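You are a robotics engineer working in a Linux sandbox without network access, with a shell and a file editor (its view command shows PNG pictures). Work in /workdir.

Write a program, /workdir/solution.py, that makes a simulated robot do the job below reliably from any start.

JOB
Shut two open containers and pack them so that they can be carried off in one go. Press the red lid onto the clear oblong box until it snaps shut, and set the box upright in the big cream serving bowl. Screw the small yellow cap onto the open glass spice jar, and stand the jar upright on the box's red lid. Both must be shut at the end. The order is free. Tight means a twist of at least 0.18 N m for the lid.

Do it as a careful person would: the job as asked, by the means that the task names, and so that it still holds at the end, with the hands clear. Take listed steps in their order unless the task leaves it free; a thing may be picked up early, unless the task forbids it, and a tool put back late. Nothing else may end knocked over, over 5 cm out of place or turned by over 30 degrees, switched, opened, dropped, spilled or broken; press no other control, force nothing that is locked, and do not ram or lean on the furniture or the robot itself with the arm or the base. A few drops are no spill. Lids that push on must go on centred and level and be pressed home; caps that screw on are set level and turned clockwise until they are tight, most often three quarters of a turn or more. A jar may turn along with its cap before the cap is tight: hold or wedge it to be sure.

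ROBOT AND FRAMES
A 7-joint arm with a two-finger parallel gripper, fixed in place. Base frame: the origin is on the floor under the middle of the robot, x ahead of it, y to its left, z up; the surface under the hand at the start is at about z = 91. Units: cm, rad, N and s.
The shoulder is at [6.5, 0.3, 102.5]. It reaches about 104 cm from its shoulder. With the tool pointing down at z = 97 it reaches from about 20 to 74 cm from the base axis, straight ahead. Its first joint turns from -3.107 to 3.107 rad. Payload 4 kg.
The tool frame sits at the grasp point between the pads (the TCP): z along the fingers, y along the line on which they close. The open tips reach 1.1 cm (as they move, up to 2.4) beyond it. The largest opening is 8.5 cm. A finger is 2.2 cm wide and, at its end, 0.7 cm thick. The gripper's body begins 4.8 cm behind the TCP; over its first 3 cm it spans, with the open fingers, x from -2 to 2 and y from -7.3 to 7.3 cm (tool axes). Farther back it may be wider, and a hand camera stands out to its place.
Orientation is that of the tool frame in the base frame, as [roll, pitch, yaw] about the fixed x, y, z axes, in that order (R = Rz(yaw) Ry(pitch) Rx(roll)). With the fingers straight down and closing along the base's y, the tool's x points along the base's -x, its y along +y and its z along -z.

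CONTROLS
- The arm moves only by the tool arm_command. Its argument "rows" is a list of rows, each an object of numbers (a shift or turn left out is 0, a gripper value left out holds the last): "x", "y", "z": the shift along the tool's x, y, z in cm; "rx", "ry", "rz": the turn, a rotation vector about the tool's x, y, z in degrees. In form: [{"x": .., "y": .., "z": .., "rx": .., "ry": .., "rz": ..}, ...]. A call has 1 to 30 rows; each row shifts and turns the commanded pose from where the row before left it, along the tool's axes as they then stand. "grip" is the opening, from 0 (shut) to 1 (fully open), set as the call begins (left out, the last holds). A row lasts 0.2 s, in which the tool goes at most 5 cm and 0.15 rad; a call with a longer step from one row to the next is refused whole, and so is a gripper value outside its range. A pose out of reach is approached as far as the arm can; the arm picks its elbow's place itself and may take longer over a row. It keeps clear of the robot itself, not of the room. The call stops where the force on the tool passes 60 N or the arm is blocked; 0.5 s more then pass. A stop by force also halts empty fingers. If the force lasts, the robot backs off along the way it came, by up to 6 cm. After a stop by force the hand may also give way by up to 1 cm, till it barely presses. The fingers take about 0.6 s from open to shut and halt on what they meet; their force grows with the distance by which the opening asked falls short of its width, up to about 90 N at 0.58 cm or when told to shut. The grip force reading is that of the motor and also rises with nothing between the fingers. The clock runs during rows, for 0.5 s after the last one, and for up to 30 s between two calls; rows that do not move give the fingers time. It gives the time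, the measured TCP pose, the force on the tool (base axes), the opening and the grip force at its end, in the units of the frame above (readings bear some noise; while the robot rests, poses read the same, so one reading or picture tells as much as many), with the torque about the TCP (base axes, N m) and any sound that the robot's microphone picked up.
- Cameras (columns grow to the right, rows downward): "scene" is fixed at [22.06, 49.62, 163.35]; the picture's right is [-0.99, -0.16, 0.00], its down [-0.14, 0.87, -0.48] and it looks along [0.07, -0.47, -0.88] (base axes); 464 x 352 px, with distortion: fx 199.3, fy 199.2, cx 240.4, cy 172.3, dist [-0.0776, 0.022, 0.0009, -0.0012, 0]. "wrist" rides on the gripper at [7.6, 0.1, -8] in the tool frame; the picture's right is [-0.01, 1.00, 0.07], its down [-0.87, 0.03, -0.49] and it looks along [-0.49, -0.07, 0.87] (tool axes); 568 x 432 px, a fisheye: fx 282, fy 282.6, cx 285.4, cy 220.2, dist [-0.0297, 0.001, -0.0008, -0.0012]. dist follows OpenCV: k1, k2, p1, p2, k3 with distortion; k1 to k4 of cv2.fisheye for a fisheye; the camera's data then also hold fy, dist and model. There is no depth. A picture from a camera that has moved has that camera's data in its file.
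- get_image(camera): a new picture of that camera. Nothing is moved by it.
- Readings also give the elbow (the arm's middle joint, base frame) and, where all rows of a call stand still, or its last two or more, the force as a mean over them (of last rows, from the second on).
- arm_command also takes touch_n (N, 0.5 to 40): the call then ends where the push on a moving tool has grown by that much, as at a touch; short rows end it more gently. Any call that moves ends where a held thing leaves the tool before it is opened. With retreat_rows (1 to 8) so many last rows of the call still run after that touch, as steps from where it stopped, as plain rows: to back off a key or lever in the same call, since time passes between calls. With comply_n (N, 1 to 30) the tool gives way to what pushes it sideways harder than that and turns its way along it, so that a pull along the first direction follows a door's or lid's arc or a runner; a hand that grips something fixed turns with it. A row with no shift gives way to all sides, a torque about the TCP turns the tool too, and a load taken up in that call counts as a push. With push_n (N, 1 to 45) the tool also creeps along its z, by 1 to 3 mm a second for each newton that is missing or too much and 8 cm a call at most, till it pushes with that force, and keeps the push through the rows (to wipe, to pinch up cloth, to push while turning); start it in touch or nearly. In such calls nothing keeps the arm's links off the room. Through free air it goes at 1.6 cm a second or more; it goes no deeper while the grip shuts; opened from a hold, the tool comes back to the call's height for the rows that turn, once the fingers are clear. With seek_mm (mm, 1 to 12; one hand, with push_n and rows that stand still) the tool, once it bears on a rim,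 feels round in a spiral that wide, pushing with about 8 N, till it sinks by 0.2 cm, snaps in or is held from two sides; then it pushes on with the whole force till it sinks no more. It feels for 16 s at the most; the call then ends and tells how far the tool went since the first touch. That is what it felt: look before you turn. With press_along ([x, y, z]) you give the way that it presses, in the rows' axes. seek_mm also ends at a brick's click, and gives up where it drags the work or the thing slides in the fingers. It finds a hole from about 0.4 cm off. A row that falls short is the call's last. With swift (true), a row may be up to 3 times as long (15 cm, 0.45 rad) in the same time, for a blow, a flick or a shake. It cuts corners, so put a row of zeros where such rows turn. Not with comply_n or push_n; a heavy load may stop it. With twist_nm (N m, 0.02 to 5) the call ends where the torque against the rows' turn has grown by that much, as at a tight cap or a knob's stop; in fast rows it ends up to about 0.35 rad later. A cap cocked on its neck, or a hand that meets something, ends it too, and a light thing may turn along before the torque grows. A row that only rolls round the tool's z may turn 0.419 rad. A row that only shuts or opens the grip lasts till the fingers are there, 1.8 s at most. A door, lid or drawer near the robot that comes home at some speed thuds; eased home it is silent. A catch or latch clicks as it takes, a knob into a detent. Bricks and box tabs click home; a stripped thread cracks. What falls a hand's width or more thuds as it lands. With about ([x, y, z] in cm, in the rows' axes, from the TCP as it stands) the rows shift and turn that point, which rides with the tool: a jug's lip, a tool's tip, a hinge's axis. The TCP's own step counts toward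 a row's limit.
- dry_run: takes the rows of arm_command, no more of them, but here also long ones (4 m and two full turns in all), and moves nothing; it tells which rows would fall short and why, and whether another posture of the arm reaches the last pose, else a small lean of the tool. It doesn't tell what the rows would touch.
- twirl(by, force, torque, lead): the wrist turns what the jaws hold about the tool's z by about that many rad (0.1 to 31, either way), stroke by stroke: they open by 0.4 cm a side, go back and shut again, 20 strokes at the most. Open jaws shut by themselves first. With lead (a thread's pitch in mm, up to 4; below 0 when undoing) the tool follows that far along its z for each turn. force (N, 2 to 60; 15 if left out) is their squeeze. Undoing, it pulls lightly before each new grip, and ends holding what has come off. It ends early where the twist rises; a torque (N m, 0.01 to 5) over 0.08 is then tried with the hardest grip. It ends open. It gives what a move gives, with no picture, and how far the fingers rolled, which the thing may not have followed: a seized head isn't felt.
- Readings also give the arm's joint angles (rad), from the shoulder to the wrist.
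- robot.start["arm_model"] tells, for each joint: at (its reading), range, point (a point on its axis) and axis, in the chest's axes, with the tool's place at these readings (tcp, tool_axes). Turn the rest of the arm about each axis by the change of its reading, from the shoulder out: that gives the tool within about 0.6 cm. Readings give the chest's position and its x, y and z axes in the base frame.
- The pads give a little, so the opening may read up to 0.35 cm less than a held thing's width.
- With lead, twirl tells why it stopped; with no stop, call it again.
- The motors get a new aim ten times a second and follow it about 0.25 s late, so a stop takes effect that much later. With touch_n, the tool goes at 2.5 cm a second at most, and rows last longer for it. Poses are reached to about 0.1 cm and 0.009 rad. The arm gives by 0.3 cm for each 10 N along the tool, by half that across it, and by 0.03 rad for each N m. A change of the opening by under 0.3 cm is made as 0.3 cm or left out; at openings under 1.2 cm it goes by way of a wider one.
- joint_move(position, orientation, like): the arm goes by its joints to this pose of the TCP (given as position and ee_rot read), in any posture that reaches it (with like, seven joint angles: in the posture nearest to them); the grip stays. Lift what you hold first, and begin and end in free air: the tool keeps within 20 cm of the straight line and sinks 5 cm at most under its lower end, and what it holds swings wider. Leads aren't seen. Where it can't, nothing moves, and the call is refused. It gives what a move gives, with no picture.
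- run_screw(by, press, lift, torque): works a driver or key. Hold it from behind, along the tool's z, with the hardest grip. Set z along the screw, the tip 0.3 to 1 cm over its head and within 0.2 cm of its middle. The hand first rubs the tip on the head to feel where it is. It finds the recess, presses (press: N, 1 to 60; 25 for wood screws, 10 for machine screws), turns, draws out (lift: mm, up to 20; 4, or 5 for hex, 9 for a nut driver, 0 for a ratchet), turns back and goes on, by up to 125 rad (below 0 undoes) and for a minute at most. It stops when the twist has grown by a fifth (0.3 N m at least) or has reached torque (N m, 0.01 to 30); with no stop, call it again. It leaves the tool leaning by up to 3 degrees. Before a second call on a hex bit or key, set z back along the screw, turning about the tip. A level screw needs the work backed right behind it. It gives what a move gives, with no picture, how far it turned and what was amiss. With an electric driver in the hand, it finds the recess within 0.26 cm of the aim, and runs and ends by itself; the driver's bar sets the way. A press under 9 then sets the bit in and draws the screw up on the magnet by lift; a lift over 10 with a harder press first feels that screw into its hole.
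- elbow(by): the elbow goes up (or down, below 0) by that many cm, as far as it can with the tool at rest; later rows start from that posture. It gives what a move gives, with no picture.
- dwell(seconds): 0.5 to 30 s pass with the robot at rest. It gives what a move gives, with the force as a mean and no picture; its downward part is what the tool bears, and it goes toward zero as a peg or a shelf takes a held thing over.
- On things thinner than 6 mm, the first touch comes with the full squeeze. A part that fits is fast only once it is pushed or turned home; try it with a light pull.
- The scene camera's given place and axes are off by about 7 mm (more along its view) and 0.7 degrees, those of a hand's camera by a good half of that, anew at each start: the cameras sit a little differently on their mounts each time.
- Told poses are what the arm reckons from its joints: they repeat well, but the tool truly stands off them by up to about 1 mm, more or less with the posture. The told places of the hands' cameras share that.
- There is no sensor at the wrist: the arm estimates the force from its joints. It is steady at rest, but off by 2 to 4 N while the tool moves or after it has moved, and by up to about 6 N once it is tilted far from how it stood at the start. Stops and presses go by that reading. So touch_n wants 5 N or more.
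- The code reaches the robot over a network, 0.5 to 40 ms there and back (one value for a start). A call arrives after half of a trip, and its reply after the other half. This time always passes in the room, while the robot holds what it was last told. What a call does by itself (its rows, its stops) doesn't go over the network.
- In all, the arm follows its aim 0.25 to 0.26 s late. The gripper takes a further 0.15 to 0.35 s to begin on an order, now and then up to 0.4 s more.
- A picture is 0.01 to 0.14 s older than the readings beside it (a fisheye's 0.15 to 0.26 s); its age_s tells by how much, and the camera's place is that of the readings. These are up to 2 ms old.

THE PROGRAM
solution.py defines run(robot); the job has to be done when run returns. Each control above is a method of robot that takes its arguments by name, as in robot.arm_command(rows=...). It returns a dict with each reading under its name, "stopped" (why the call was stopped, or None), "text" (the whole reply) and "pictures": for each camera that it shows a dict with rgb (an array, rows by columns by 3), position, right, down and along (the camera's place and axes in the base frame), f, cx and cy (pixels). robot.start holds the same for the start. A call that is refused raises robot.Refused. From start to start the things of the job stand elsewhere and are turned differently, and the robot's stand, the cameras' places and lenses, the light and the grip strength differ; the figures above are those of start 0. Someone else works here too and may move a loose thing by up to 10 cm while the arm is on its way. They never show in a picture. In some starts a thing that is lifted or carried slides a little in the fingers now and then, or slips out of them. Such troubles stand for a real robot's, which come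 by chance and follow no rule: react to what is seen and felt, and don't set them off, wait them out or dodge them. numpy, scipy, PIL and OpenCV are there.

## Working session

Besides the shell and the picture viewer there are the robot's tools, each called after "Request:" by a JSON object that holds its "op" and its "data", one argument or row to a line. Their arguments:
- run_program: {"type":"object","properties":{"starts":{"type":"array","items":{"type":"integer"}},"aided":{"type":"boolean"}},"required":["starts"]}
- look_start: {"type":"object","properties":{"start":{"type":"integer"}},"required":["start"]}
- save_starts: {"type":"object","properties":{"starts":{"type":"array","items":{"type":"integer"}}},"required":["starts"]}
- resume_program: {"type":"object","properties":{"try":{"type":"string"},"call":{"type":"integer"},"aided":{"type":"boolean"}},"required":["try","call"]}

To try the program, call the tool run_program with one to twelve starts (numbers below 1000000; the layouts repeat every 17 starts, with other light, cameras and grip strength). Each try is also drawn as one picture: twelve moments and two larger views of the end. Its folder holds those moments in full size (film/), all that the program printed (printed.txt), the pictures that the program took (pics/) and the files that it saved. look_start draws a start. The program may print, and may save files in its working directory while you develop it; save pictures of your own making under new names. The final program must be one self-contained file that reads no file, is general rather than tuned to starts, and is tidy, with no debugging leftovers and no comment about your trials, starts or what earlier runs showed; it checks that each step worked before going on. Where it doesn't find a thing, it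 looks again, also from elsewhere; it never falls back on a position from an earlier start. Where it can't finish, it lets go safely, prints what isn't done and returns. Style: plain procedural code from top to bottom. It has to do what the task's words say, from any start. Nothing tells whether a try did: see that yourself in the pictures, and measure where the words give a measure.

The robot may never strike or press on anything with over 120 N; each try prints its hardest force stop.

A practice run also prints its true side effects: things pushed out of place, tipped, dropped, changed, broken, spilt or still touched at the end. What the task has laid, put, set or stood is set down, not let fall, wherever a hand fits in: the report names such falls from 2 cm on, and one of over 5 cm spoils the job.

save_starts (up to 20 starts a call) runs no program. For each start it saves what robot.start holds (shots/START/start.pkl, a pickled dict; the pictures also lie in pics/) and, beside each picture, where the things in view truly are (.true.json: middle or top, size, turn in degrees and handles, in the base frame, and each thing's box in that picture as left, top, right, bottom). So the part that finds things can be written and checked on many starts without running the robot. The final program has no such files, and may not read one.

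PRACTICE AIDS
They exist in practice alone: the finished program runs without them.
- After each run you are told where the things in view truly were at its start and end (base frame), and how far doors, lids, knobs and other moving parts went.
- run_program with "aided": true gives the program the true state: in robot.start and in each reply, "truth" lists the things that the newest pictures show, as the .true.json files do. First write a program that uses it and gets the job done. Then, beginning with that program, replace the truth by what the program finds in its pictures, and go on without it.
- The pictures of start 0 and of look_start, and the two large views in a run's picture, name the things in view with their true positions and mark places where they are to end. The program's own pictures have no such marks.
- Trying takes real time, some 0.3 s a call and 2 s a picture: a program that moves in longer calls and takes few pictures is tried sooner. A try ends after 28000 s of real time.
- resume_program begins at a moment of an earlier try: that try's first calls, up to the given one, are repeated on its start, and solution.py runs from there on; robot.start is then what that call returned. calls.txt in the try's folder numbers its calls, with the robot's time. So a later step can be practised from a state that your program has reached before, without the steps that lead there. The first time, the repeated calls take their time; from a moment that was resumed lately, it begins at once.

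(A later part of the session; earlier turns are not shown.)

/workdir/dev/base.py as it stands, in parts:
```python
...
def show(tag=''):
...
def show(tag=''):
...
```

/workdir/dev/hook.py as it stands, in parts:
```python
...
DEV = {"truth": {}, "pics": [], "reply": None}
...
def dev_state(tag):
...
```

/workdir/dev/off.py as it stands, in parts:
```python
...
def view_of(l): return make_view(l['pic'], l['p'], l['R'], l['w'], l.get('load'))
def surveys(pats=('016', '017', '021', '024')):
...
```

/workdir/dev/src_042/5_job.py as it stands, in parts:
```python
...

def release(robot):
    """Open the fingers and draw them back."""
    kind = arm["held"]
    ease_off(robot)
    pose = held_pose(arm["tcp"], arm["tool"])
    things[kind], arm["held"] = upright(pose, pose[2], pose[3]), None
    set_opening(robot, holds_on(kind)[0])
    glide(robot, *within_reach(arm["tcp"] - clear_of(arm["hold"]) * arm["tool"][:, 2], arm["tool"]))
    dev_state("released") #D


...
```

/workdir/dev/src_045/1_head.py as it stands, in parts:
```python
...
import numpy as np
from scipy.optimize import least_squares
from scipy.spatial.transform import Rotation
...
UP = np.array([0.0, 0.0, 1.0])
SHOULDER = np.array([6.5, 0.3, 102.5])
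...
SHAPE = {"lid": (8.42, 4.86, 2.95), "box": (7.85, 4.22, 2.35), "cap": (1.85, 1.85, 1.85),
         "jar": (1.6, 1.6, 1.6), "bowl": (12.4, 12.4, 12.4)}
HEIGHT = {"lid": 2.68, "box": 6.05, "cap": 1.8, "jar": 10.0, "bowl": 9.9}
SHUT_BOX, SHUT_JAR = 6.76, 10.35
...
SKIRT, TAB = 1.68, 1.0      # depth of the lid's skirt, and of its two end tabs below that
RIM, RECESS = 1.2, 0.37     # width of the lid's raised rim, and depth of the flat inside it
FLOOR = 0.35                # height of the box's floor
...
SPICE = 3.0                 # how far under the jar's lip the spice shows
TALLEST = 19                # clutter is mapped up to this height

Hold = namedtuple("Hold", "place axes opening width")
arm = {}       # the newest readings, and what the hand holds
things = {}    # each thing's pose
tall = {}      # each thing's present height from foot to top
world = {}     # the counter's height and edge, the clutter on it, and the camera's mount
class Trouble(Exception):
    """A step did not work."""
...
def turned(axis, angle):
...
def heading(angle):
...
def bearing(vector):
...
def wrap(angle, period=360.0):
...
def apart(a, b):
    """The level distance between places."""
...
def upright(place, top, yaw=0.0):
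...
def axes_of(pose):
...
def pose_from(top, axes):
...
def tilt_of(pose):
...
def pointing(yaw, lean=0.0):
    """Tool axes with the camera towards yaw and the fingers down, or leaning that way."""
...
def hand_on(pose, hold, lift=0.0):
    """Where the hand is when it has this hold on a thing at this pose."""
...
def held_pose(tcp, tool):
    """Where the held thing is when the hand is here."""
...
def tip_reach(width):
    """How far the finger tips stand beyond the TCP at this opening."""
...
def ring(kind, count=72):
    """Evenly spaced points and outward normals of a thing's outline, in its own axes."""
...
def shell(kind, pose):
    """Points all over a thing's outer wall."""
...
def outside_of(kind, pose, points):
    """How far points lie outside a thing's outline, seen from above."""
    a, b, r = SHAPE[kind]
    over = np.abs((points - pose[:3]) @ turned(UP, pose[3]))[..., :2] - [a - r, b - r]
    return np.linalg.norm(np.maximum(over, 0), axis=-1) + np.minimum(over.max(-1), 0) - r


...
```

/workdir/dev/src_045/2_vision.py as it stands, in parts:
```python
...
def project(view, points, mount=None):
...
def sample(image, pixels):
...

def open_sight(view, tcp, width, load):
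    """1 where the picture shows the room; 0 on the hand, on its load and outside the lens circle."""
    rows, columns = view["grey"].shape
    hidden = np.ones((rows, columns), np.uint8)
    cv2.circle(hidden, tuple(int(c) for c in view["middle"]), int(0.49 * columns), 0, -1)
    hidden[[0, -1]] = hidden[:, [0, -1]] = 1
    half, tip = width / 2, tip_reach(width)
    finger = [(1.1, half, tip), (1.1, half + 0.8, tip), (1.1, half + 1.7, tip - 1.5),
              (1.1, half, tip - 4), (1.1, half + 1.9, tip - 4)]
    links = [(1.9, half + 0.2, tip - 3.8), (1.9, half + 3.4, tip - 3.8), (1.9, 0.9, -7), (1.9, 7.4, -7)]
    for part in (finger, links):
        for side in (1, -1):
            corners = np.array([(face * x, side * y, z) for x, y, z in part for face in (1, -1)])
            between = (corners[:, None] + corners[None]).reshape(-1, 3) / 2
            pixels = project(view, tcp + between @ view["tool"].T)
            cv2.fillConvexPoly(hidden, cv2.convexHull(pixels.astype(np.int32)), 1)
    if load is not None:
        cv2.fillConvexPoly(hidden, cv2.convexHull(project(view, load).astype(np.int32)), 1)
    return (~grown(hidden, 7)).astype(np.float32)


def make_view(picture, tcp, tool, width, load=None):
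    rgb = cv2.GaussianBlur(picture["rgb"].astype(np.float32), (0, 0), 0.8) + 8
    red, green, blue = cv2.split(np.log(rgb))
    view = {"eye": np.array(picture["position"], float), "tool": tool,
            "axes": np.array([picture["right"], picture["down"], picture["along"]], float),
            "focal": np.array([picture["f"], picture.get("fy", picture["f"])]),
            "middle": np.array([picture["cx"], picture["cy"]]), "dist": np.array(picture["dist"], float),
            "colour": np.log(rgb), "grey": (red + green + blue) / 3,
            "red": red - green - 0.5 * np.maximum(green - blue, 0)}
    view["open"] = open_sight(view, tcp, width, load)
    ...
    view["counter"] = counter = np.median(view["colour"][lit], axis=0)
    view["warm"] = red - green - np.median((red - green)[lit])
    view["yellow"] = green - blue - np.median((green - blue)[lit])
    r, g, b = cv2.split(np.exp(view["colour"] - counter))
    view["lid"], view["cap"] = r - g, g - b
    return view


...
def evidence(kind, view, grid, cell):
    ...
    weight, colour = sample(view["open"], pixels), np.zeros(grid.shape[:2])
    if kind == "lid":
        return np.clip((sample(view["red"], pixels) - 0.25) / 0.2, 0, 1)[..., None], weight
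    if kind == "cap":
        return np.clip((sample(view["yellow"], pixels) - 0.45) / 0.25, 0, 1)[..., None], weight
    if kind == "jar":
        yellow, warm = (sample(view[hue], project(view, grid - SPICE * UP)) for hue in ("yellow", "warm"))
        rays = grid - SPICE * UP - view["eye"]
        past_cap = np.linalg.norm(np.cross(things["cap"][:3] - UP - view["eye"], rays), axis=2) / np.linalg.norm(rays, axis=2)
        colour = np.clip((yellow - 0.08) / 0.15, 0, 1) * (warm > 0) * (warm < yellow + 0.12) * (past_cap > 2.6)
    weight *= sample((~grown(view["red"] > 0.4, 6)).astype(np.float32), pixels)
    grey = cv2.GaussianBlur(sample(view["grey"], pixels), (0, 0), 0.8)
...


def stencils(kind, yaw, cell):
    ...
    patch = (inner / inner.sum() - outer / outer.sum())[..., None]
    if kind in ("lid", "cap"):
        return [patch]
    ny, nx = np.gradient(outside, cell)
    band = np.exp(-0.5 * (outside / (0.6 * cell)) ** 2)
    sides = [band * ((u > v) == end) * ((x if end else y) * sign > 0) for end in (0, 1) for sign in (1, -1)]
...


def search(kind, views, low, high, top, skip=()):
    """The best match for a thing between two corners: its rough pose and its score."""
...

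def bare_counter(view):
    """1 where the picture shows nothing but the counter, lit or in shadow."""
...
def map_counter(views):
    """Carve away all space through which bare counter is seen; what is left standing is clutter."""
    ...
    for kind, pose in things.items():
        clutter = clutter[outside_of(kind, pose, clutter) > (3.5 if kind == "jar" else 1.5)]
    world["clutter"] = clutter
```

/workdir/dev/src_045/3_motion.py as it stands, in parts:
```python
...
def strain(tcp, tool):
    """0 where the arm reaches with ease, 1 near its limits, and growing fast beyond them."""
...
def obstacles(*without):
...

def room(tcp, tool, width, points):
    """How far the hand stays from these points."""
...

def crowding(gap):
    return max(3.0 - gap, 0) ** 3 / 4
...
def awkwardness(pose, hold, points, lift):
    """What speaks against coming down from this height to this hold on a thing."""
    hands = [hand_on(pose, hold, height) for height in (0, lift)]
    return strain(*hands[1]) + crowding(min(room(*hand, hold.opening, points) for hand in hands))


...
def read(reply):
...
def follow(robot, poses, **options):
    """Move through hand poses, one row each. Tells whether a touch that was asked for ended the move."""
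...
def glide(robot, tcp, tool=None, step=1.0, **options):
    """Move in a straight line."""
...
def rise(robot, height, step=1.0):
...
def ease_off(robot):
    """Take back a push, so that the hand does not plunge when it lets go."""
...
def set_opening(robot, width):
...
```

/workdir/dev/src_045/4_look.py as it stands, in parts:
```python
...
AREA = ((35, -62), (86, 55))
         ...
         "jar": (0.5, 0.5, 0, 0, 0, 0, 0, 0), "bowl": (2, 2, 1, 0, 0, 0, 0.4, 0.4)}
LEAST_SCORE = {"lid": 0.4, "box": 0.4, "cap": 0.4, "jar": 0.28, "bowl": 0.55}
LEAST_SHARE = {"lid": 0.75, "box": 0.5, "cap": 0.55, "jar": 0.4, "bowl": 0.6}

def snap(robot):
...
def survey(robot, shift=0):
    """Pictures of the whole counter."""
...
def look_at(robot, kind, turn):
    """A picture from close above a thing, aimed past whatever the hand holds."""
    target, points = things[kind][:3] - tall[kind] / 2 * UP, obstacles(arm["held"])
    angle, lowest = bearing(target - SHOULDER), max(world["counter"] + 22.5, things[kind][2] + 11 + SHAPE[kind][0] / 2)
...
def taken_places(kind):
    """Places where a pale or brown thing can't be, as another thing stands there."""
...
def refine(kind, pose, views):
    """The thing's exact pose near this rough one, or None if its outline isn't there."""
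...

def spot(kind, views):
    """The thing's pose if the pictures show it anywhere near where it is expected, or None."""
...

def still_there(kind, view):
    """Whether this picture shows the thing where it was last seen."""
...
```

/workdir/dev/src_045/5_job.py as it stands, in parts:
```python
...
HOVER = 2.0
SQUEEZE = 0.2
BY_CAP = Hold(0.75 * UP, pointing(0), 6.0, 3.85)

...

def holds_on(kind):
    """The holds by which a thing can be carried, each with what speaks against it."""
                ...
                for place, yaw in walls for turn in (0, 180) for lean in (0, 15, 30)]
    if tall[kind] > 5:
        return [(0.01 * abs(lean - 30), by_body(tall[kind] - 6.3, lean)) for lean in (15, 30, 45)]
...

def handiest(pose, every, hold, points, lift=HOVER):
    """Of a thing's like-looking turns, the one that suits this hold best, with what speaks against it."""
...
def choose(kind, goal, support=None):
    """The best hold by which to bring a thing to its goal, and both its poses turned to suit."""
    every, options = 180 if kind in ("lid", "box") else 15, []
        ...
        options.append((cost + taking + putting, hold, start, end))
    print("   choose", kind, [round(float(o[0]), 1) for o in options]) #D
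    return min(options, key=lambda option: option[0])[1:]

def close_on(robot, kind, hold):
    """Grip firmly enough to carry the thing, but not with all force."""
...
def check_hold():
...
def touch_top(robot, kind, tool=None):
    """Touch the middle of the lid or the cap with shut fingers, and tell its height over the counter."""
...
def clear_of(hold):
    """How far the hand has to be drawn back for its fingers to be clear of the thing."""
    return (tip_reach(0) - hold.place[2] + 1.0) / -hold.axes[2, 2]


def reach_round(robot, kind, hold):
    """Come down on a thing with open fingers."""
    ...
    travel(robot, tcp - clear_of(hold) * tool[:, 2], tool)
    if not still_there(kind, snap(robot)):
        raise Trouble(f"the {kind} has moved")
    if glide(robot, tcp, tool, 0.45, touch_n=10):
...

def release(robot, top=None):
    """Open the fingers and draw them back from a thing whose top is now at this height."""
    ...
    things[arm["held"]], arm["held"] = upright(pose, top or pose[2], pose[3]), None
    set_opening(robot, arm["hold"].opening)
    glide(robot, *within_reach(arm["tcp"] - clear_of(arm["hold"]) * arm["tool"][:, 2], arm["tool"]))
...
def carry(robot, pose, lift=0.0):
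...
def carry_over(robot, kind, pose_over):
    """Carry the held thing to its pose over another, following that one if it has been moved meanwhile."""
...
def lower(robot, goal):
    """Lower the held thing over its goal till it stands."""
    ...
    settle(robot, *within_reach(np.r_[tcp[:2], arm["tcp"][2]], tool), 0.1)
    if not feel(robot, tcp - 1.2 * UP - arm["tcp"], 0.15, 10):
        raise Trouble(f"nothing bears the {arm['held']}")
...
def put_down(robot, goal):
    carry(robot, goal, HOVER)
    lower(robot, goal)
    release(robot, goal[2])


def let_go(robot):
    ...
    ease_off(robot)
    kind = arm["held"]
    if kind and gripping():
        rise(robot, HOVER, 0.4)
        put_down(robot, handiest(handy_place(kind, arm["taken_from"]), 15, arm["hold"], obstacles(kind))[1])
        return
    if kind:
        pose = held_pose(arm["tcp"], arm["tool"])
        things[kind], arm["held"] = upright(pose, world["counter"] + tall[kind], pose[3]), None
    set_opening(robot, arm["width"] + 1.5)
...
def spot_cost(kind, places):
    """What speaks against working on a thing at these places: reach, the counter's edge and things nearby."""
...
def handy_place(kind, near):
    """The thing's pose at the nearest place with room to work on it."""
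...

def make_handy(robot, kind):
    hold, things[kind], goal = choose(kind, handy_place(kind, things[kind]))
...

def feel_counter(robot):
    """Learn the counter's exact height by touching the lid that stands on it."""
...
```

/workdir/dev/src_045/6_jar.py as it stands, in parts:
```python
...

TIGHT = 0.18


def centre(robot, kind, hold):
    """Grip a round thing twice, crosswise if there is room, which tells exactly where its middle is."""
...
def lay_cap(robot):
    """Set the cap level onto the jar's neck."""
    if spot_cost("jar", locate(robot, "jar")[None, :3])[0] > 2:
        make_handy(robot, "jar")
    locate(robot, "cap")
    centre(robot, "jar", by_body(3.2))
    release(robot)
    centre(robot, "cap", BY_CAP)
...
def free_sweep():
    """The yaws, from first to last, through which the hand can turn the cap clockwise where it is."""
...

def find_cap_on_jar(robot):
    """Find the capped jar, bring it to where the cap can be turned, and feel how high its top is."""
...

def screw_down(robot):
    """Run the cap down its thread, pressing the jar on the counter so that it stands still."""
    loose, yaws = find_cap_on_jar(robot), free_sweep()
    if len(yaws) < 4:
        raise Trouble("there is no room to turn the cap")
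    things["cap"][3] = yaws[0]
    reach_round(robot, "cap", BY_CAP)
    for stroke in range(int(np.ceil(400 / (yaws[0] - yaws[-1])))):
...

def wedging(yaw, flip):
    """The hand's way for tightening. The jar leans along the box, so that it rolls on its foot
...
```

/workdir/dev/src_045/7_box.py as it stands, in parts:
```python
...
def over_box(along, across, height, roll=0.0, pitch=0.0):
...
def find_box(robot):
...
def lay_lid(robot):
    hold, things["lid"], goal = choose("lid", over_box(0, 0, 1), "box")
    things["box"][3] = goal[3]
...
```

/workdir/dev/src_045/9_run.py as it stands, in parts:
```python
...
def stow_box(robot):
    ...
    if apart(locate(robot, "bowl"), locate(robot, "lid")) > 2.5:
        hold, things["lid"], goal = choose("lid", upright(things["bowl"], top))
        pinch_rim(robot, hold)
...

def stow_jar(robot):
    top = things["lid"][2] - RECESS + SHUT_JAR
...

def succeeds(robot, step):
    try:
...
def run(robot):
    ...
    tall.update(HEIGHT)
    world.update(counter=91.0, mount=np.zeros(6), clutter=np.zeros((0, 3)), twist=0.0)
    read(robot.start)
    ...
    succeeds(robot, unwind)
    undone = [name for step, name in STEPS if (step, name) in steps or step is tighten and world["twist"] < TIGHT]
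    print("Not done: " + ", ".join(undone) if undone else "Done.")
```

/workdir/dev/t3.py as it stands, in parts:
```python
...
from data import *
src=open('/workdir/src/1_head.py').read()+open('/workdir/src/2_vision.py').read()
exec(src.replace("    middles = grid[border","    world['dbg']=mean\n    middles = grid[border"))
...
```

```bash
cd /workdir && python - <<'E'
s=open('src/2_vision.py').read()
s=s.replace('''    view["warm"] = red - green - np.median((red - green)[lit])
    view["yellow"] = green - blue - np.median((green - blue)[lit])
''','''    warm, yellow = (hue - np.median(hue[lit]) for hue in (red - green, green - blue))
    view["shows"] = {"lid": np.clip((view["red"] - 0.25) / 0.2, 0, 1),
                     "cap": np.clip((yellow - np.maximum(warm, 0) - 0.22) / 0.18, 0, 1),
                     "spice": np.clip((yellow - 0.08) / 0.15, 0, 1) * (warm > 0) * (warm < yellow + 0.12)}
''')
s=s.replace('''    if kind == "lid":
        return np.clip((sample(view["red"], pixels) - 0.25) / 0.2, 0, 1)[..., None], weight
    if kind == "cap":
        return np.clip((sample(view["yellow"], pixels) - 0.45) / 0.25, 0, 1)[..., None], weight
    if kind == "jar":
        yellow, warm = (sample(view[hue], project(view, grid - SPICE * UP)) for hue in ("yellow", "warm"))
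''','''    if kind in ("lid", "cap"):
        return sample(view["shows"][kind], pixels)[..., None], weight
    if kind == "jar":
''')
s=s.replace('''        colour = np.clip((yellow - 0.08) / 0.15, 0, 1) * (warm > 0) * (warm < yellow + 0.12) * (past_cap > 2.6)
''','''        colour = sample(view["shows"]["spice"], project(view, grid - SPICE * UP)) * (past_cap > 2.6)
''')
open('src/2_vision.py','w').write(s)
E
cat > dev/t2.py <<'E'
exec(open('/workdir/dev/off.py').read())
for name,L,V,T in surveys():
    p,s=search('cap',V,*AREA,world['counter']+1.8)
    p2,s2=search('cap',V,*AREA,world['counter']+1.8,[(p,5)])
    print(name, round(s,2), round(s2,2), p2[:2], 'BAD' if 'cap' in T and apart(p,np.array(T['cap']['centre']))>1 else '', end=' | ')
ims=[]
for d,i in (('045_start7',60),('045_start1',73),('045_start6',37),('045_start10',-1),('044_start3',-1),('045_start9',-1)):
    v=view_of(pickle.load(open('/workdir/runs/%s/views.pkl'%d,'rb'))[i]); S=v['shows']
    ims.append((np.dstack([S['spice'],S['cap'],S['lid']])*255*(0.4+0.6*v['open'][...,None])).astype(np.uint8))
cv2.imwrite('/workdir/dev/show.png',cv2.resize(np.vstack([np.hstack(ims[:3]),np.hstack(ims[3:])]),None,fx=.7,fy=.7))
E
python dev/t2.py
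```

```text
016_102 0.99 0.35 [ 82.  -39.8]  | 016_103 0.99 0.56 [ 69.6 -53.2]  | 016_104 0.99 0.43 [ 77.  -46.2]  | 016_105 0.88 0.37 [ 80.6 -35.6]  | 016_106 0.99 0.55 [ 74.2 -44.8]  | 016_107 0.99 0.45 [ 69.  -42.4]  | 016_108 0.98 0.37 [ 75.  -54.4]  | 016_109 0.99 0.54 [ 70.4 -41. ]  | 016_110 0.97 0.52 [ 68.6 -47.6]  | 017_111 0.96 0.46 [ 63.6 -58.2]  | 017_112 0.96 0.32 [ 85.2 -36.8]  | 017_113 0.99 0.27 [ 85.8 -43.2]  | 017_114 0.97 0.44 [ 72. -49.]  | 017_115 0.76 0.32 [ 78.8 -55.2]  | 017_116 0.96 0.28 [ 71.4 -52. ]  | 017_117 0.95 0.34 [ 67.  -46.8]  | 017_118 0.98 0.47 [ 70.4 -43. ]  | 021_2 1.0 0.57 [ 76.8 -46. ]  | 024_0 0.97 0.35 [ 81.8 -40.2]  | 024_1 0.97 0.63 [ 68.6 -54.4]  | 024_3 0.87 0.4 [ 81.4 -35.2]  | 024_4 0.98 0.55 [ 73.6 -44.8]  | 024_5 0.98 0.4 [ 69.4 -42.4]  | 024_6 0.86 0.28 [ 75. -54.]  | 
```

View /workdir/dev/show.png

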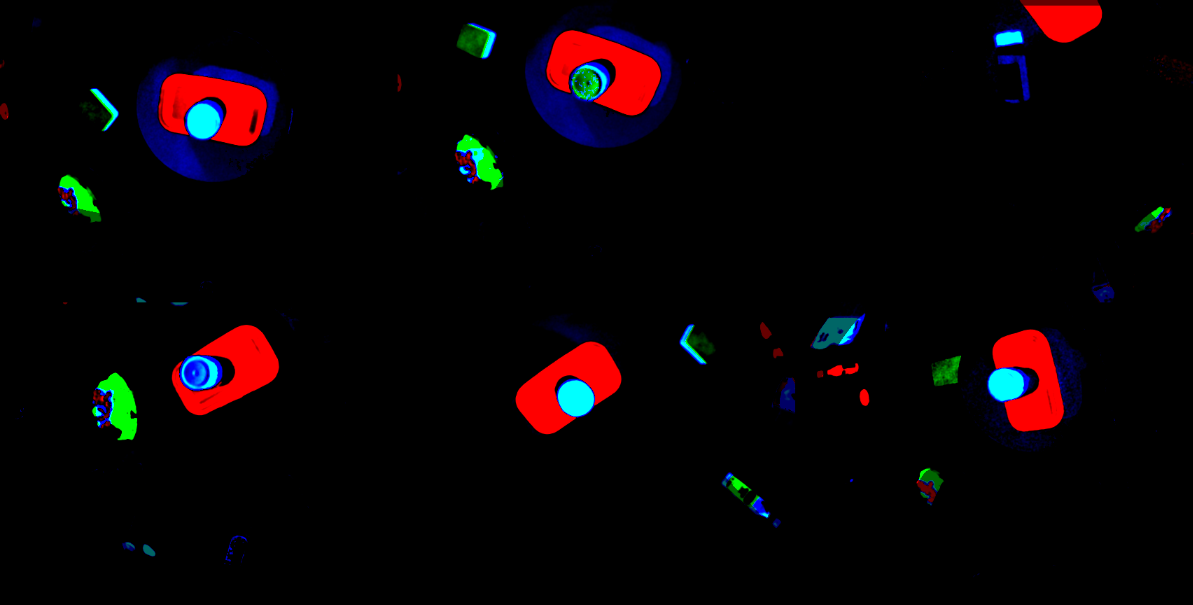

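```bash
cd /workdir && cat > dev/t1.py <<'E'
exec(open('/workdir/dev/off.py').read())
for name,L,V,T in surveys():
    j=np.r_[T['jar']['centre'][:2], world['counter']+6.6]; b=np.r_[T['bowl']['centre'][:2], world['counter']+9.9]
    R=[];B=[]
    for v in V:
        ch=v['colour']-v['counter']; f=np.dstack([ch[...,0]-ch[...,1],ch[...,1]-ch[...,2],ch.mean(2)]).astype(np.float32)
        d=v['eye']-j; d[2]=0
        P=project(v,(j+2.0*d/np.linalg.norm(d))[None])[None]
        if np.linalg.norm(d)>12 and sample(v['open'],P)[0,0]>.99: R.append(sample(f,P)[0,0])
        P=project(v,b+ring('bowl')[0]*0.6)[None]; o=sample(v['open'],P)[0]>.99
        B+=list(sample(f,P)[0][o])
    print(name,np.median(R,0),'bowl90',np.percentile(B,90,axis=0)[:2], end=' | ')
E
python dev/t1.py
```

```text
016_102 [ 0.16  0.44 -0.76] bowl90 [0.01 0.15] | 016_103 [ 0.23  0.24 -0.9 ] bowl90 [0.05 0.08] | 016_104 [ 0.17  0.36 -0.68] bowl90 [0.01 0.06] | 016_105 [ 0.22  0.37 -0.79] bowl90 [0.04 0.04] | 016_106 [ 0.18  0.32 -0.68] bowl90 [0.   0.12] | 016_107 [ 0.18  0.46 -0.83] bowl90 [0.04 0.05] | 016_108 [ 0.14  0.48 -0.58] bowl90 [0.01 0.15] | 016_109 [ 0.1   0.41 -0.58] bowl90 [-0.01  0.12] | 016_110 [ 0.2   0.25 -0.91] bowl90 [0.04 0.05] | 017_111 [ 0.19  0.24 -0.75] bowl90 [0.01 0.11] | 017_112 [ 0.27  0.34 -0.86] bowl90 [0.07 0.14] | 017_113 [ 0.24  0.54 -1.05] bowl90 [0.04 0.18] | 017_114 [ 0.19  0.32 -0.84] bowl90 [0.03 0.11] | 017_115 [ 0.16  0.32 -0.69] bowl90 [0.05 0.14] | 017_116 [ 0.25  0.41 -0.9 ] bowl90 [0.1  0.13] | 017_117 [ 0.13  0.33 -0.83] bowl90 [0.01 0.14] | 017_118 [ 0.19  0.36 -0.56] bowl90 [0.02 0.12] | 021_2 [ 0.2   0.45 -0.9 ] bowl90 [0.02 0.15] | 024_0 [ 0.14  0.33 -0.77] bowl90 [-0.02  0.11] | 024_1 [ 0.25  0.27 -0.89] bowl90 [0.05 0.12] | 024_3 [ 0.27  0.44 -0.8 ] bowl90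 [0.07 0.1 ] | 024_4 [ 0.19  0.42 -0.79] bowl90 [0.05 0.1 ] | 024_5 [ 0.13  0.22 -0.82] bowl90 [0.02 0.04] | 024_6 [ 0.21  0.17 -0.53] bowl90 [0.06 0.08] | 
```

```bash
cd /workdir && python - <<'E'
s=open('src/2_vision.py').read()
s=s.replace('''                     "cap": np.clip((yellow - np.maximum(warm, 0) - 0.22) / 0.18, 0, 1),
                     "spice": np.clip((yellow - 0.08) / 0.15, 0, 1) * (warm > 0) * (warm < yellow + 0.12)}
''','''                     "cap": np.clip((yellow - np.maximum(warm, 0) - 0.2) / 0.17, 0, 1) * (warm > -0.12),
                     "spice": np.clip((warm + yellow - 0.18) / 0.15, 0, 1) * (warm > 0) * (warm < yellow + 0.12)}
''')
s=s.replace('''def bare_counter(view):''','''def fit_tumbled(kind, near, views):
    """The pose, however tilted, in which the lid or the cap best covers its colour in the pictures, or None."""
    outline = ring(kind, 24)[0]
    parts = [(np.vstack([outline, outline - SKIRT * UP]), [view["shows"][kind] - 0.45 for view in views])]
    if tall[kind] == SHUT_JAR:
        parts.append((np.vstack([1.15 * outline - depth * UP for depth in (SPICE + 0.3, SHUT_JAR)]),
                      [(view["shows"]["spice"] - 0.15) * (1 - view["shows"]["cap"]) for view in views]))
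    parts = [(points, [gain * view["open"] for gain, view in zip(gains, views)]) for points, gains in parts]

    def top_and_axes(figures):
        axes = Rotation.from_euler("ZYZ", figures[3:], degrees=True).as_matrix()
        return figures[:3] + SKIRT / 2 * axes[:, 2], axes

    def covered(figures, points, gains):
        top, axes = top_and_axes(figures)
        return np.concatenate([gain[shadow(view, top + points @ axes.T)] for view, gain in zip(views, gains)])

    def cost(figures):
        top, axes = top_and_axes(figures)
        sunk = max(world["counter"] - top[2] - (parts[-1][0] @ axes[2]).min(), 0)
        return 500 * sunk - sum(covered(figures, *part).sum() for part in parts)

    bounds = [(x - 4, x + 4) for x in near[:2]] + [(world["counter"], world["counter"] + 20), (-270, 270), (0, 92), (-135, 135)]
    best = differential_evolution(cost, bounds, maxiter=60, popsize=12, tol=0.002, polish=False, seed=0).x
    print("   tumbled", kind, best, covered(best, *parts[0]).mean()) #D
    return pose_from(*top_and_axes(best)) if covered(best, *parts[0]).mean() > 0.25 else None


def bare_counter(view):''')
s=s.replace('''def open_sight(view, tcp, width, load):''','''def shadow(view, points):
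    """True on the pixels that a convex body with these corners covers."""
    mask = np.zeros(view["grey"].shape, np.uint8)
    corners = np.round(8 * project(view, points)).astype(np.int32)
    return cv2.fillConvexPoly(mask, cv2.convexHull(corners), 1, shift=3) > 0


def open_sight(view, tcp, width, load):''')
s=s.replace('''            pixels = project(view, tcp + between @ view["tool"].T)
            cv2.fillConvexPoly(hidden, cv2.convexHull(pixels.astype(np.int32)), 1)
''','''            hidden |= shadow(view, tcp + between @ view["tool"].T)
''')
s=s.replace('''        cv2.fillConvexPoly(hidden, cv2.convexHull(project(view, load).astype(np.int32)), 1)
''','''        hidden |= shadow(view, load)
''')
open('src/2_vision.py','w').write(s)
s=open('src/1_head.py').read()
s=s.replace("import least_squares","import differential_evolution, least_squares")
open('src/1_head.py','w').write(s)
E
cat > dev/t2.py <<'E'
exec(open('/workdir/dev/off.py').read())
for name,L,V,T in surveys():
    o=name
    for k in ('cap','jar'):
        p,s=search(k,V,*AREA,world['counter']+HEIGHT[k],taken_places(k))
        p2,s2=search(k,V,*AREA,world['counter']+HEIGHT[k],taken_places(k)+[(p,5)])
        o+=' %.2f/%.2f'%(s,s2)+('BAD' if k in T and apart(p,np.array(T[k]['centre']))>1 else '')
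    print(o,end=' | ')
print()
def test(d,ix,kind,t):
    L=pickle.load(open('/workdir/runs/%s/views.pkl'%d,'rb')); l=L[ix[0]]
    world.update(mount=l['mount'],counter=l['counter']); tall[kind]=t
    V=[view_of(L[i]) for i in ix]; T=l['truth'][kind]; t0=time.time()
    p=fit_tumbled(kind,np.array(T['centre'])+[1,-1,0],V)
    a=np.array(T['centre'])-l['truth']['jar']['centre']; a/=np.linalg.norm(a)
    print(d,ix,None if p is None else (p[:3]-0.85*axes_of(p)[:,2]-T['centre'],axes_of(p)[:,2],a),'%.1fs'%(time.time()-t0))
test('045_start6',(37,38),'cap',SHUT_JAR); test('045_start6',(-1,-2),'cap',SHUT_JAR); test('045_start7',(60,61),'cap',SHUT_JAR); test('045_start1',(73,74),'cap',SHUT_JAR)
test('044_start0',(19,20),'cap',1.8); test('044_start0',(14,15),'lid',2.68); test('044_start0',(50,51),'cap',SHUT_JAR)
E
python dev/t2.py
```

```text
016_102 1.00/0.29 0.60/0.30 | 016_103 0.99/0.57 0.49/0.26 | 016_104 0.99/0.38 0.55/0.22 | 016_105 0.88/0.33 0.40/0.16 | 016_106 0.99/0.47 0.44/0.17 | 016_107 0.99/0.40 0.58/0.21 | 016_108 0.98/0.35 0.48/0.24 | 016_109 1.00/0.40 0.39/0.19 | 016_110 0.98/0.42 0.49/0.24 | 017_111 0.97/0.39 0.49/0.14 | 017_112 0.97/0.35 0.57/0.18 | 017_113 0.99/0.30 0.52/0.17 | 017_114 0.98/0.44 0.41/0.20 | 017_115 0.77/0.28 0.61/0.15 | 017_116 0.96/0.21 0.55/0.20 | 017_117 0.96/0.31 0.38/0.20 | 017_118 0.99/0.36 0.51/0.18 | 021_2 1.00/0.52 0.62/0.23 | 024_0 0.98/0.29 0.59/0.24 | 024_1 0.97/0.56 0.28/0.27BAD | 024_3 0.87/0.38 0.41/0.18 | 024_4 0.98/0.50 0.50/0.21 | 024_5 0.98/0.38 0.48/0.24 | 024_6 0.90/0.31 0.44/0.22 | 
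045_start6 (37, 38) (array([0.15, 0.15, 0.1 ]), array([-0.09,  1.  ,  0.  ]), array([-0.14,  0.99,  0.  ])) 2.3s
045_start6 (-1, -2) (array([0.02, 0.19, 0.05]), array([-0.12,  0.99, -0.03]), array([-0.14,  0.99,  0.  ])) 1.9s
045_start7 (60, 61) (array([ 0.01, -0.05, -0.25]), array([ 0.  , -0.01,  1.  ]), array([0.02, 0.  , 1.  ])) 1.1s
045_start1 (73, 74) (array([-0.09,  0.05, -0.51]), array([-0.05,  0.01,  1.  ]), array([0.04, 0.  , 1.  ])) 1.6s
044_start0 (19, 20) (array([-0.11, -0.09, -0.11]), array([-0., -0.,  1.]), array([-0.24, -0.93, -0.28])) 0.8s
044_start0 (14, 15) (array([ 0.05, -0.19, -0.04]), array([-0.04,  0.01,  1.  ]), array([-0.03,  0.99, -0.11])) 1.1s
044_start0 (50, 51) (array([-0.1 , -0.21, -0.29]), array([ 0.03, -0.01,  1.  ]), array([0., 0., 1.])) 1.2s
```

```bash
cd /workdir && ls -d runs/*/views.pkl | cut -d/ -f2 | cut -c1-3 | uniq -c | tr '\n' ' '; cat > dev/t3.py <<'E'
exec(open('/workdir/dev/off.py').read())
seen=set()
for d in sorted(glob.glob('/workdir/runs/04[45]*')+glob.glob('/workdir/runs/030*')+glob.glob('/workdir/runs/02[6789]*'),reverse=True):
    n=d.split('start')[1]
    if n in seen or not os.path.exists(d+'/views.pkl'): continue
    L=pickle.load(open(d+'/views.pkl','rb'))
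    if len(L)<14 or 'survey' not in L[9]['stack']: continue
    seen.add(n); l=L[10]; world.update(mount=l['mount'],counter=l['counter']); things.update(l['things']); T=L[13]['truth']
    V=[view_of(x) for x in L[:12]]; o=n
    for mode in (0,1):
        if mode:
            for v in V:
                ch=v['colour']-v['counter']; warm,yellow=ch[...,0]-ch[...,1],ch[...,1]-ch[...,2]
                v['shows']['spice']=(np.clip((yellow - 0.08) / 0.15, 0, 1) * (warm > 0) * (warm < yellow + 0.12)).astype(np.float32)
        for W in (V[:10],V[10:]):
            k='jar'; p,s=search(k,W,*AREA,world['counter']+HEIGHT[k],taken_places(k))
            p2,s2=search(k,W,*AREA,world['counter']+HEIGHT[k],taken_places(k)+[(p,5)])
            o+=' %.2f/%.2f'%(s,s2)+('BAD' if apart(p,np.array(T[k]['centre']))>1 else '')
        o+='  ;'
    print(o)
E
python dev/t3.py
```

```text
      9 016       8 017       1 018       1 021       6 024       6 028       4 030       3 031       3 032       1 033       1 034       1 035       1 036       1 037       1 038       3 039       1 040       1 041       2 042       3 043       2 044       8 045       1 046       1 047 9 0.51/0.18 0.49/0.12  ; 0.52/0.19 0.51/0.08  ;
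8 0.51/0.14 0.47/0.20  ; 0.52/0.15 0.50/0.11  ;
7 0.44/0.16 0.46/0.19  ; 0.44/0.15 0.46/0.19  ;
6 0.47/0.17 0.40/0.06  ; 0.41/0.18 0.36/0.06  ;
5 0.48/0.15 0.47/0.11  ; 0.48/0.15 0.46/0.11  ;
4 0.50/0.14 0.52/0.27  ; 0.50/0.14 0.52/0.21  ;
10 0.42/0.19 0.42/0.10  ; 0.39/0.19 0.40/0.07  ;
1 0.51/0.21 0.35/0.25  ; 0.49/0.22 0.34/0.25  ;
3 0.42/0.14 0.45/0.10  ; 0.41/0.14 0.43/0.07  ;
0 0.61/0.23 0.49/0.32  ; 0.64/0.17 0.53/0.29  ;
```

```bash
cd /workdir && python - <<'E'
def sub(f, pairs):
    s=open(f).read()
    for a,b in pairs:
        if isinstance(a,tuple):
            i=s.index(a[0]); j=s.index(a[1],i) if a[1] else len(s); s=s[:i]+b+s[j:]
        else:
            assert s.count(a)==1,(f,a,s.count(a)); s=s.replace(a,b)
    open(f,'w').write(s)
open('dev/sub.py','w').write('''def sub(f, pairs):
    s=open(f).read()
    for a,b in pairs:
        if isinstance(a,tuple):
            i=s.index(a[0]); j=s.index(a[1],i) if a[1] else len(s); s=s[:i]+b+s[j:]
        else:
            assert s.count(a)==1,(f,a,s.count(a)); s=s.replace(a,b)
    open(f,'w').write(s)
''')
sub('src/1_head.py',[
('TALLEST = 19 ','TIPPED = 15                 # a thing that leans more than this has fallen over\nTALLEST = 19 '),
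('"""How far points lie outside a thing\'s outline, seen from above."""','"""How far points lie outside a thing\'s outline, seen along its axis."""'),
('@ turned(UP, pose[3]))[..., :2]','@ axes_of(pose))[..., :2]'),
])
sub('src/2_vision.py',[
('''        clutter = clutter[outside_of(kind, pose, clutter) > (3.5 if kind == "jar" else 1.5)]
''','''        beside = apart(clutter[:, None], shell(kind, pose)).min(1) > (3.0 if kind == "jar" else 1.5)
        clutter = clutter[beside & (outside_of(kind, upright(pose, pose[2], pose[3]), clutter) > 0)]
'''),
('''    best = differential_evolution(cost, bounds, maxiter=60, popsize=12, tol=0.002, polish=False, seed=0).x
''','''    standing = np.r_[near[:3] - SKIRT / 2 * UP, wrap(near[3]), 0, 0]
    best = differential_evolution(cost, bounds, x0=standing, maxiter=80, tol=0.002, polish=False, seed=0).x
'''),
('''    print("   tumbled", kind, best, covered(best, *parts[0]).mean()) #D
''','''    print("   tumbled", kind, best, "%.2f" % covered(best, *parts[0]).mean()) #D
'''),
])
sub('src/3_motion.py',[
(('def room(tcp','def crowding'),'''def hand_boxes(width):
    """The low and high corners of boxes round the fingers, their links, the housing with the camera, and the wrist."""
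    half = width / 2
    low = np.array([(-1.1, -half - 1.4, -2), (-2, -max(half + 3.3, 5), -7.5), (-5.7, -4.2, -17), (-4.5, -4.5, -30)])
    return low, np.c_[(1.1, 2, 10.3, 4.5), -low[:, 1], (tip_reach(width), tip_reach(width) - 3.2, -7.5, -17)]


def room(tcp, tool, width, points):
    """How far the hand stays from these points."""
    local = ((points[apart(points, tcp) < 30] - tcp) @ tool)[:, None]
    return np.linalg.norm(local - np.clip(local, *hand_boxes(width)), axis=2).min(initial=9.0)


def headroom(tcp, tool, width):
    """How far the hand, but for its fingers, stays over the counter."""
    low, high = hand_boxes(width)
    return tcp[2] + np.minimum(low * tool[2], high * tool[2]).sum(1)[1:].min() - world["counter"]


def room_for(kind, pose, points):
    """How far a thing at this pose stays from these points."""
    beyond = np.abs((points - pose[:3]) @ axes_of(pose)[:, 2] + tall[kind] / 2) - tall[kind] / 2
    return np.hypot(np.maximum(outside_of(kind, pose, points) - 0.4, 0), 1.5 * np.maximum(beyond, 0)).min(initial=9.0)


'''),
('''    return strain(*hands[1]) + crowding(min(room(*hand, hold.opening, points) for hand in hands))
''','''    gap = min(room(*hand, hold.opening, points) for hand in hands)
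    return strain(*hands[1]) + crowding(gap) + crowding(2 * headroom(*hands[0], hold.opening) - 1) + 10 * hands[0][1][2, 1] ** 2
'''),
])
sub('src/4_look.py',[
('"cap": 0.4, "jar": 0.28','"cap": 0.3, "jar": 0.28'),
('LEAST_SCORE = {"lid": 0.4,','LEAST_SCORE = {"lid": 0.15,'),
('"cap": 0.55, "jar": 0.4','"cap": 0.4, "jar": 0.4'),
('things[kind][:3] - tall[kind] / 2 * UP, obstacles','things[kind][:3] - tall[kind] / 2 * axes_of(things[kind])[:, 2], obstacles'),
(('def spot(kind','def still_there'),'''def seek(kind, views, low, high, ruled_out=()):
    """The best match for a thing between two corners, at any height at which it may have come to rest."""
    heights = {"lid": (2.7, 5, 7, 9.5, 12), "cap": (1.8, 4, 6, 8, 10.4, 13, 16, 19)}.get(kind, [HEIGHT[kind]])
    skip = taken_places(kind) + list(ruled_out)
    return max((search(kind, views, low, high, world["counter"] + height, skip) for height in heights),
               key=lambda match: match[1])


def spot(kind, views):
    """The thing's pose if the pictures show it anywhere near where it is expected, or None."""
    guess = things[kind]
    pose, score = seek(kind, views, guess[:2] - 14, guess[:2] + 14)
    print("   spot", kind, round(score, 2)) #D
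    if score < LEAST_SCORE[kind]:
        return None
    if kind in ("lid", "cap"):
        pose = fit_tumbled(kind, pose, views)
        if pose is None or tilt_of(pose) > TIPPED:
            return pose
        if kind == "cap" or tilt_of(pose) < 5:
            pose = upright(pose, guess[2] if abs(pose[2] - guess[2]) < 1 else pose[2], pose[3])
    return refine(kind, pose, views)


def locate(robot, kind):
    """Look closely at a thing from two sides. Where it isn't found, survey the counter anew."""
    ruled_out, overview = [], []
    for attempt in range(5):
        turn = (70 if arm["roll"] > 0 else -70) * (1 - 0.08 * attempt)
        guess, pose = things[kind], spot(kind, [look_at(robot, kind, turn), look_at(robot, kind, -turn)])
        if pose is None:
            print("TROUBLE lost sight of", kind, DEV["truth"].get(kind)) #D
            if attempt > 1: raise SystemExit #D
            overview = survey(robot, 6 * (-1) ** attempt)
            things[kind] = seek(kind, overview, *AREA, ruled_out)[0]
            ruled_out.append((things[kind], 5))
        else:
            things[kind] = pose if tilt_of(pose) > 2.5 else upright(pose, pose[2], pose[3])
            if tilt_of(pose) > 5: print("CHECK tilted", kind, pose[:3], round(tilt_of(pose)), DEV["truth"].get(kind)) #D
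        if overview:
            map_counter(overview)
        if pose is not None and apart(pose, guess) < 4:
            return things[kind]
    raise Trouble(f"the {kind} is nowhere to be seen")


'''),
])
sub('src/5_job.py',[
(('BY_CAP = Hold','def holds_on'),'''

def by_cap(lean=0.0, depth=0.9, camera=1):
    """A hold on the cap, this far under its top, with the camera over the leaning hand or under it."""
    tool = pointing(90 - 90 * camera, camera * lean)
    return Hold(-depth * UP - 1.65 * tool[:, 2], tool, 6.0, 3.85)


def by_body(lean=0.0):
    """A hold on the glass jar, with its top clear of the gripper's links."""
    return Hold(-(3.1 + lean / 50) * UP, pointing(0, lean), 7.5, 4.25)


BY_CAP = by_cap()


'''),
(('    if tall[kind] > 5:','def handiest'),'''    if tall[kind] == HEIGHT["cap"]:
        return [(0.04 * abs(lean), by_cap(lean, 0.9 - 0.011 * abs(lean))) for lean in (0, -18, 18, 50)]
    holds = [(0.01 * abs(lean - 30), by_body(lean)) for lean in range(15, 91, 15)]
    return holds + [(2.0, by_cap(lean)) for lean in (0, 30, 60, 90) if kind == "cap"]


'''),
('''"""The best hold by which to bring a thing to its goal, and both its poses turned to suit."""''','''"""What speaks against the best hold by which to bring a thing to its goal, that hold, and both poses turned to suit."""'''),
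('''[round(float(o[0]), 1) for o in options]) #D
    return min(options, key=lambda option: option[0])[1:]''','''[round(float(o[0]), 1) for o in options]) #D
    return min(options, key=lambda option: option[0])'''),
('''    return (tip_reach(0) - hold.place[2] + 1.0) / -hold.axes[2, 2]
''','''    return min((tip_reach(0) - hold.place[2] + 1.0) / max(-hold.axes[2, 2], 0.1), 7.5)
'''),
('''    if not still_there(kind, snap(robot)):
        raise Trouble(f"the {kind} has moved")''','''    if tilt_of(things[kind]) < TIPPED and not still_there(kind, snap(robot)):
        raise Trouble(f"the {kind} has moved")'''),
(('def release(robot','    set_opening(robot, arm["hold"].opening)'),'''def release(robot):
    """Open the fingers and draw them back."""
    ease_off(robot)
    pose = held_pose(arm["tcp"], arm["tool"])
    things[arm["held"]], arm["held"] = upright(pose, pose[2], pose[3]), None
'''),
('tcp - 1.2 * UP - arm["tcp"], 0.15, 10)','tcp - 2.2 * UP - arm["tcp"], 0.15, 10)'),
('''    carry(robot, goal, HOVER)
    lower(robot, goal)
    release(robot, goal[2])
''','''    kind = arm["held"]
    if tilt_of(held_pose(arm["tcp"], arm["tool"])) > TIPPED:
        rise(robot, max(hand_on(goal, arm["hold"], HOVER)[0][2] - arm["tcp"][2], HOVER))
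    carry(robot, goal, HOVER)
    lower(robot, goal)
    release(robot)
    things[kind] = goal
'''),
(('def make_handy','def feel_counter'),'''def bring(robot, kind, goals):
    """Carry a thing to the easiest of these poses, each given with what speaks against it."""
    options = [(cost, *choose(kind, goal)) for cost, goal in goals]
    hold, things[kind], goal = min(options, key=lambda option: option[0] + option[1])[2:]
    reach_round(robot, kind, hold)
    close_on(robot, kind, hold)
    put_down(robot, goal)


def make_handy(robot, kind):
    bring(robot, kind, [(0, handy_place(kind, things[kind]))])
    locate(robot, kind)


'''),
])
sub('src/6_jar.py',[
(('TIGHT = 0.18','def centre'),'''PROP = 39    # the jar's lean when it lies crosswise in the open box


def on_side(standing):
    """Poses in which the cap, or the capped jar, lies at this place, each with what speaks against it."""
    middle = np.r_[standing[:2], world["counter"] + 2.05]
    turns = [turned(UP, bearing(middle - SHOULDER) + side) @ turned((0, 1, 0), 89) for side in (90, -90)]
    return [(3.0, pose_from(middle + tall["cap"] / 2 * axes[:, 2], axes)) for axes in turns]


def find_cap(robot):
    """Find the cap, or the capped jar, set it upright if it has fallen over, and feel how high its top is."""
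    for _ in range(4):
        if tilt_of(locate(robot, "cap")) < TIPPED:
            height = touch_top(robot, "cap")
            rise(robot, HOVER)
            if height > HEIGHT["cap"] - 0.35:
                return height
            things["cap"][2] = world["counter"] + HEIGHT["cap"]
            bring(robot, "cap", on_side(handy_place("cap", things["cap"])))
            mouth, axes = things["cap"][:3], axes_of(things["cap"])
            things["cap"] = pose_from(mouth - HEIGHT["cap"] * axes[:, 2], axes @ turned((1, 0, 0), 180))
        standing = handy_place("cap", things["cap"])
        bring(robot, "cap", [(0, standing)] + on_side(standing))
    raise Trouble("the cap does not stay upright")


'''),
('''    if spot_cost("jar", locate(robot, "jar")[None, :3])[0] > 2:
        make_handy(robot, "jar")
    locate(robot, "cap")
    centre(robot, "jar", by_body(3.2))
''','''    if find_cap(robot) > HEIGHT["jar"]:
        make_handy(robot, "cap")
    if spot_cost("jar", locate(robot, "jar")[None, :3])[0] > 2:
        make_handy(robot, "jar")
    centre(robot, "jar", by_body())
'''),
(('def find_cap_on_jar','    if len(yaws) < 4'),'''def screw_down(robot):
    """Run the cap down its thread, pressing the jar on the counter so that it stands still."""
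    loose = find_cap(robot)
    if apart(things["cap"], SHOULDER) > 62 or len(free_sweep()) < 7:
        make_handy(robot, "cap")
    yaws = free_sweep()
'''),
(('def wedging',None),'''def in_box(side, lean, turn=0.0, lift=0.8):
    """The capped jar's pose over the box's floor, leaning towards one of its long sides."""
    yaw = things["box"][3] + side
    axes = turned(UP, yaw) @ turned((0, 1, 0), lean) @ turned(UP, turn)
    foot = np.r_[things["box"][:2], world["counter"] + FLOOR + lift + 2.12 * np.sin(np.radians(lean))]
    return pose_from(foot - 0.05 * lean * heading(yaw) + SHUT_JAR * axes[:, 2], axes)


def choose_wedging():
    """The best hold for wedging the jar in the box, the jar's pose turned to suit, and the side to lean it to."""
    options, points = [], obstacles("cap")
    for lean, camera in product((30, 20, 10), (1, -1)):
        hold = by_cap(lean, 0.95, camera)
        taking, start = handiest(things["cap"], 15, hold, points)
        for side in (90, -90):
            poses = in_box(side, 0, 0, HEIGHT["box"] - 1), in_box(side, PROP, 15), in_box(side, PROP, -15)
            wedging = sum(awkwardness(pose, hold._replace(opening=hold.width), obstacles("cap", "box"), HOVER) for pose in poses)
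            options.append((taking + wedging - 0.02 * lean, hold, start, side))
    print("   choose wedging", [round(float(o[0]), 1) for o in options]) #D
    return min(options, key=lambda option: option[0])[1:]


def twist_wedged(robot, side, twist):
    """Press the jar into the box and turn the cap. Tells whether the twist grew by as much as asked."""
    hold = arm["hold"]
    glide(robot, *hand_on(in_box(side, PROP, 15), hold), 0.5)
    read(robot.arm_command(rows=[{}] * 10, push_n=42, press_along=(-UP @ arm["tool"]).tolist()))
    dev_state("wedged") #D
    clockwise = dict(zip(("rx", "ry", "rz"), (-UP @ hold.axes).tolist()))
    reply = read(robot.arm_command(rows=[clockwise] * 30, about=((-UP - hold.place) @ hold.axes).tolist(), twist_nm=twist))
    print("CHECK twist", twist, (reply["stopped"] or "no stop")[:34], reply.get("heard") or ""); dev_state("twisted") #D
    check_hold()
    ease_off(robot)
    rise(robot, 0.8)
    return "torque grew" in str(reply["stopped"]) and arm["width"] < hold.width + 0.15


def tighten(robot):
    """Glass slides too easily on the counter, so for the last twist the jar is wedged in the open box,
    with its foot against one side and its body on the other's rim. The arm's own friction counts as
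    up to 0.2 N m of twist, so that much more is asked for than the 0.18 N m that make the cap tight."""
    find_cap(robot)
    find_box(robot)
    hold, things["cap"], side = choose_wedging()
    reach_round(robot, "cap", hold)
    close_on(robot, "cap", hold)
    carry_over(robot, "box", lambda: in_box(side, 0, 0, HEIGHT["box"] + 1))
    if glide(robot, *hand_on(in_box(side, 0), arm["hold"]), 0.5, touch_n=12):
        raise Trouble("the jar does not go into the box")
    set_opening(robot, 0)
    leans = [hand_on(in_box(side, lean), arm["hold"]) for lean in np.linspace(0, PROP, 14)]
    follow(robot, leans)
    world["tight"] = any(twist_wedged(robot, side, twist) for twist in (0.55, 0.48, 0.42, 0.38))
    glide(robot, *leans[-1], 0.5)
    follow(robot, leans[::-1])
    rise(robot, HEIGHT["box"])
    put_down(robot, handiest(handy_place("cap", arm["taken_from"]), 15, hold, obstacles("cap"))[1])
'''),
])
sub('src/7_box.py',[('''goal = choose("lid", over_box(0, 0, 1), "box")''','''goal = choose("lid", over_box(0, 0, 1), "box")[1:]''')])
sub('src/9_run.py',[
('''choose("lid", upright(things["bowl"], top))''','''choose("lid", upright(things["bowl"], top))[1:]'''),
(('def stow_jar','def succeeds'),'''def jar_stowed(robot):
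    jar, lid = locate(robot, "cap"), things["lid"]
    return apart(jar, lid) < 2 and tilt_of(jar) < TIPPED and jar[2] > lid[2] + SHUT_JAR - 2


def stow_jar(robot):
    if jar_stowed(robot):
        return
    if tilt_of(things["cap"]) > TIPPED or apart(things["cap"], things["bowl"]) < SHAPE["bowl"][0]:
        find_cap(robot)
        stow_box(robot)
    top = things["lid"][2] - RECESS + SHUT_JAR
    hold, things["cap"], goal = choose("cap", upright(things["lid"], top), "lid")[1:]
    reach_round(robot, "cap", hold)
    close_on(robot, "cap", hold)
    carry_over(robot, "lid", lambda: upright(things["lid"], top + 3.0, goal[3]))
    lower(robot, upright(things["lid"], top, goal[3]))
    release(robot)
    if not jar_stowed(robot):
        raise Trouble("the jar does not stand on the lid")


STEPS = ((take_stock, "find the things"), (feel_counter, "feel the counter's height"),
         (lay_cap, "set the cap on the jar"), (screw_down, "screw the cap down"), (tighten, "tighten the cap"),
         (shut_box, "shut the box"), (stow_box, "set the box in the bowl"), (stow_jar, "stand the jar on the box"))


'''),
('twist=0.0)','tight=False)'),
('world["twist"] < TIGHT]','not world["tight"]]'),
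])
E
dev/build.sh dev; cat > dev/t4.py <<'E'
exec(open('/workdir/dev/off.py').read())
E={'cap':[], 'lid':[]}
for d in sorted(glob.glob('/workdir/runs/'+sys.argv[1])):
    L=pickle.load(open(d+'/views.pkl','rb')); i=0
    while i<len(L)-1:
        if 'look_at' not in L[i]['stack']: i+=1; continue
        l=L[i]; i+=2; world.update(mount=l['mount'],counter=l['counter']); things.clear(); things.update(l['things']); tall.update(l['tall'])
        eye=(np.array(l['pic']['position'])+L[i-1]['pic']['position'])/2
        kind=min(things,key=lambda k:apart(things[k],eye)+0.3*(k in('bowl','box')))
        if 'stow_jar' in l['stack'] : kind='cap'
        if kind not in E or kind not in L[i-1]['truth']: continue
        t=L[i-1]['truth'][kind]; V=[view_of(l),view_of(L[i-1])]; t0=time.time()
        r,s=seek(kind,V,things[kind][:2]-14,things[kind][:2]+14); q=fit_tumbled(kind,r,V)
        if q is None: print(d[-8:],i,kind,'NONE',s); continue
        e=np.r_[apart(q[:3]-.85*axes_of(q)[:,2],np.array(t['centre'])),q[2]-t['foot_top_z'][1],tilt_of(q)-t['tilt'],s,time.time()-t0]; E[kind].append(e)
        if e[0]>.6 or abs(e[1])>.9 or abs(e[2])>8: print(d[-8:],i,kind,e,t['tilt'])
for k in E: print(k,len(E[k]),np.min(E[k],0),np.mean(E[k],0),np.max(E[k],0))
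E
(python dev/t4.py '045_start[14567]' > /tmp/a.txt 2>&1 &) ; python dev/t4.py '04[45]_start*[0389]'; sleep 20; cat /tmp/a.txt
```

```text
1483 solution.py
_start10 62 cap [ 0.25 -0.11  9.07  0.77  3.02] 1
cap 36 [ 0.   -0.57 -0.61  0.77  1.01] [ 0.09 -0.13  1.    0.99  1.89] [0.25 0.15 9.07 1.   3.02]
lid 19 [ 0.01 -0.81 -0.83  0.99  1.49] [ 0.1  -0.3   0.77  0.99  1.84] [ 0.23 -0.08  4.16  1.    2.4 ]
5_start6 39 cap [ 0.17 -1.99 -0.11  0.55  4.  ] 90
5_start6 51 cap [ 0.21 -2.03  0.47  0.57  3.41] 90
cap 34 [ 0.01 -2.03 -1.62  0.55  0.98] [ 0.07 -0.22  0.68  0.95  1.9 ] [0.21 0.21 4.3  1.   4.  ]
lid 13 [ 0.01 -0.8  -1.89  0.96  1.46] [ 0.09 -0.33  0.88  0.99  1.8 ] [ 0.18 -0.05  3.55  1.    2.27]
```

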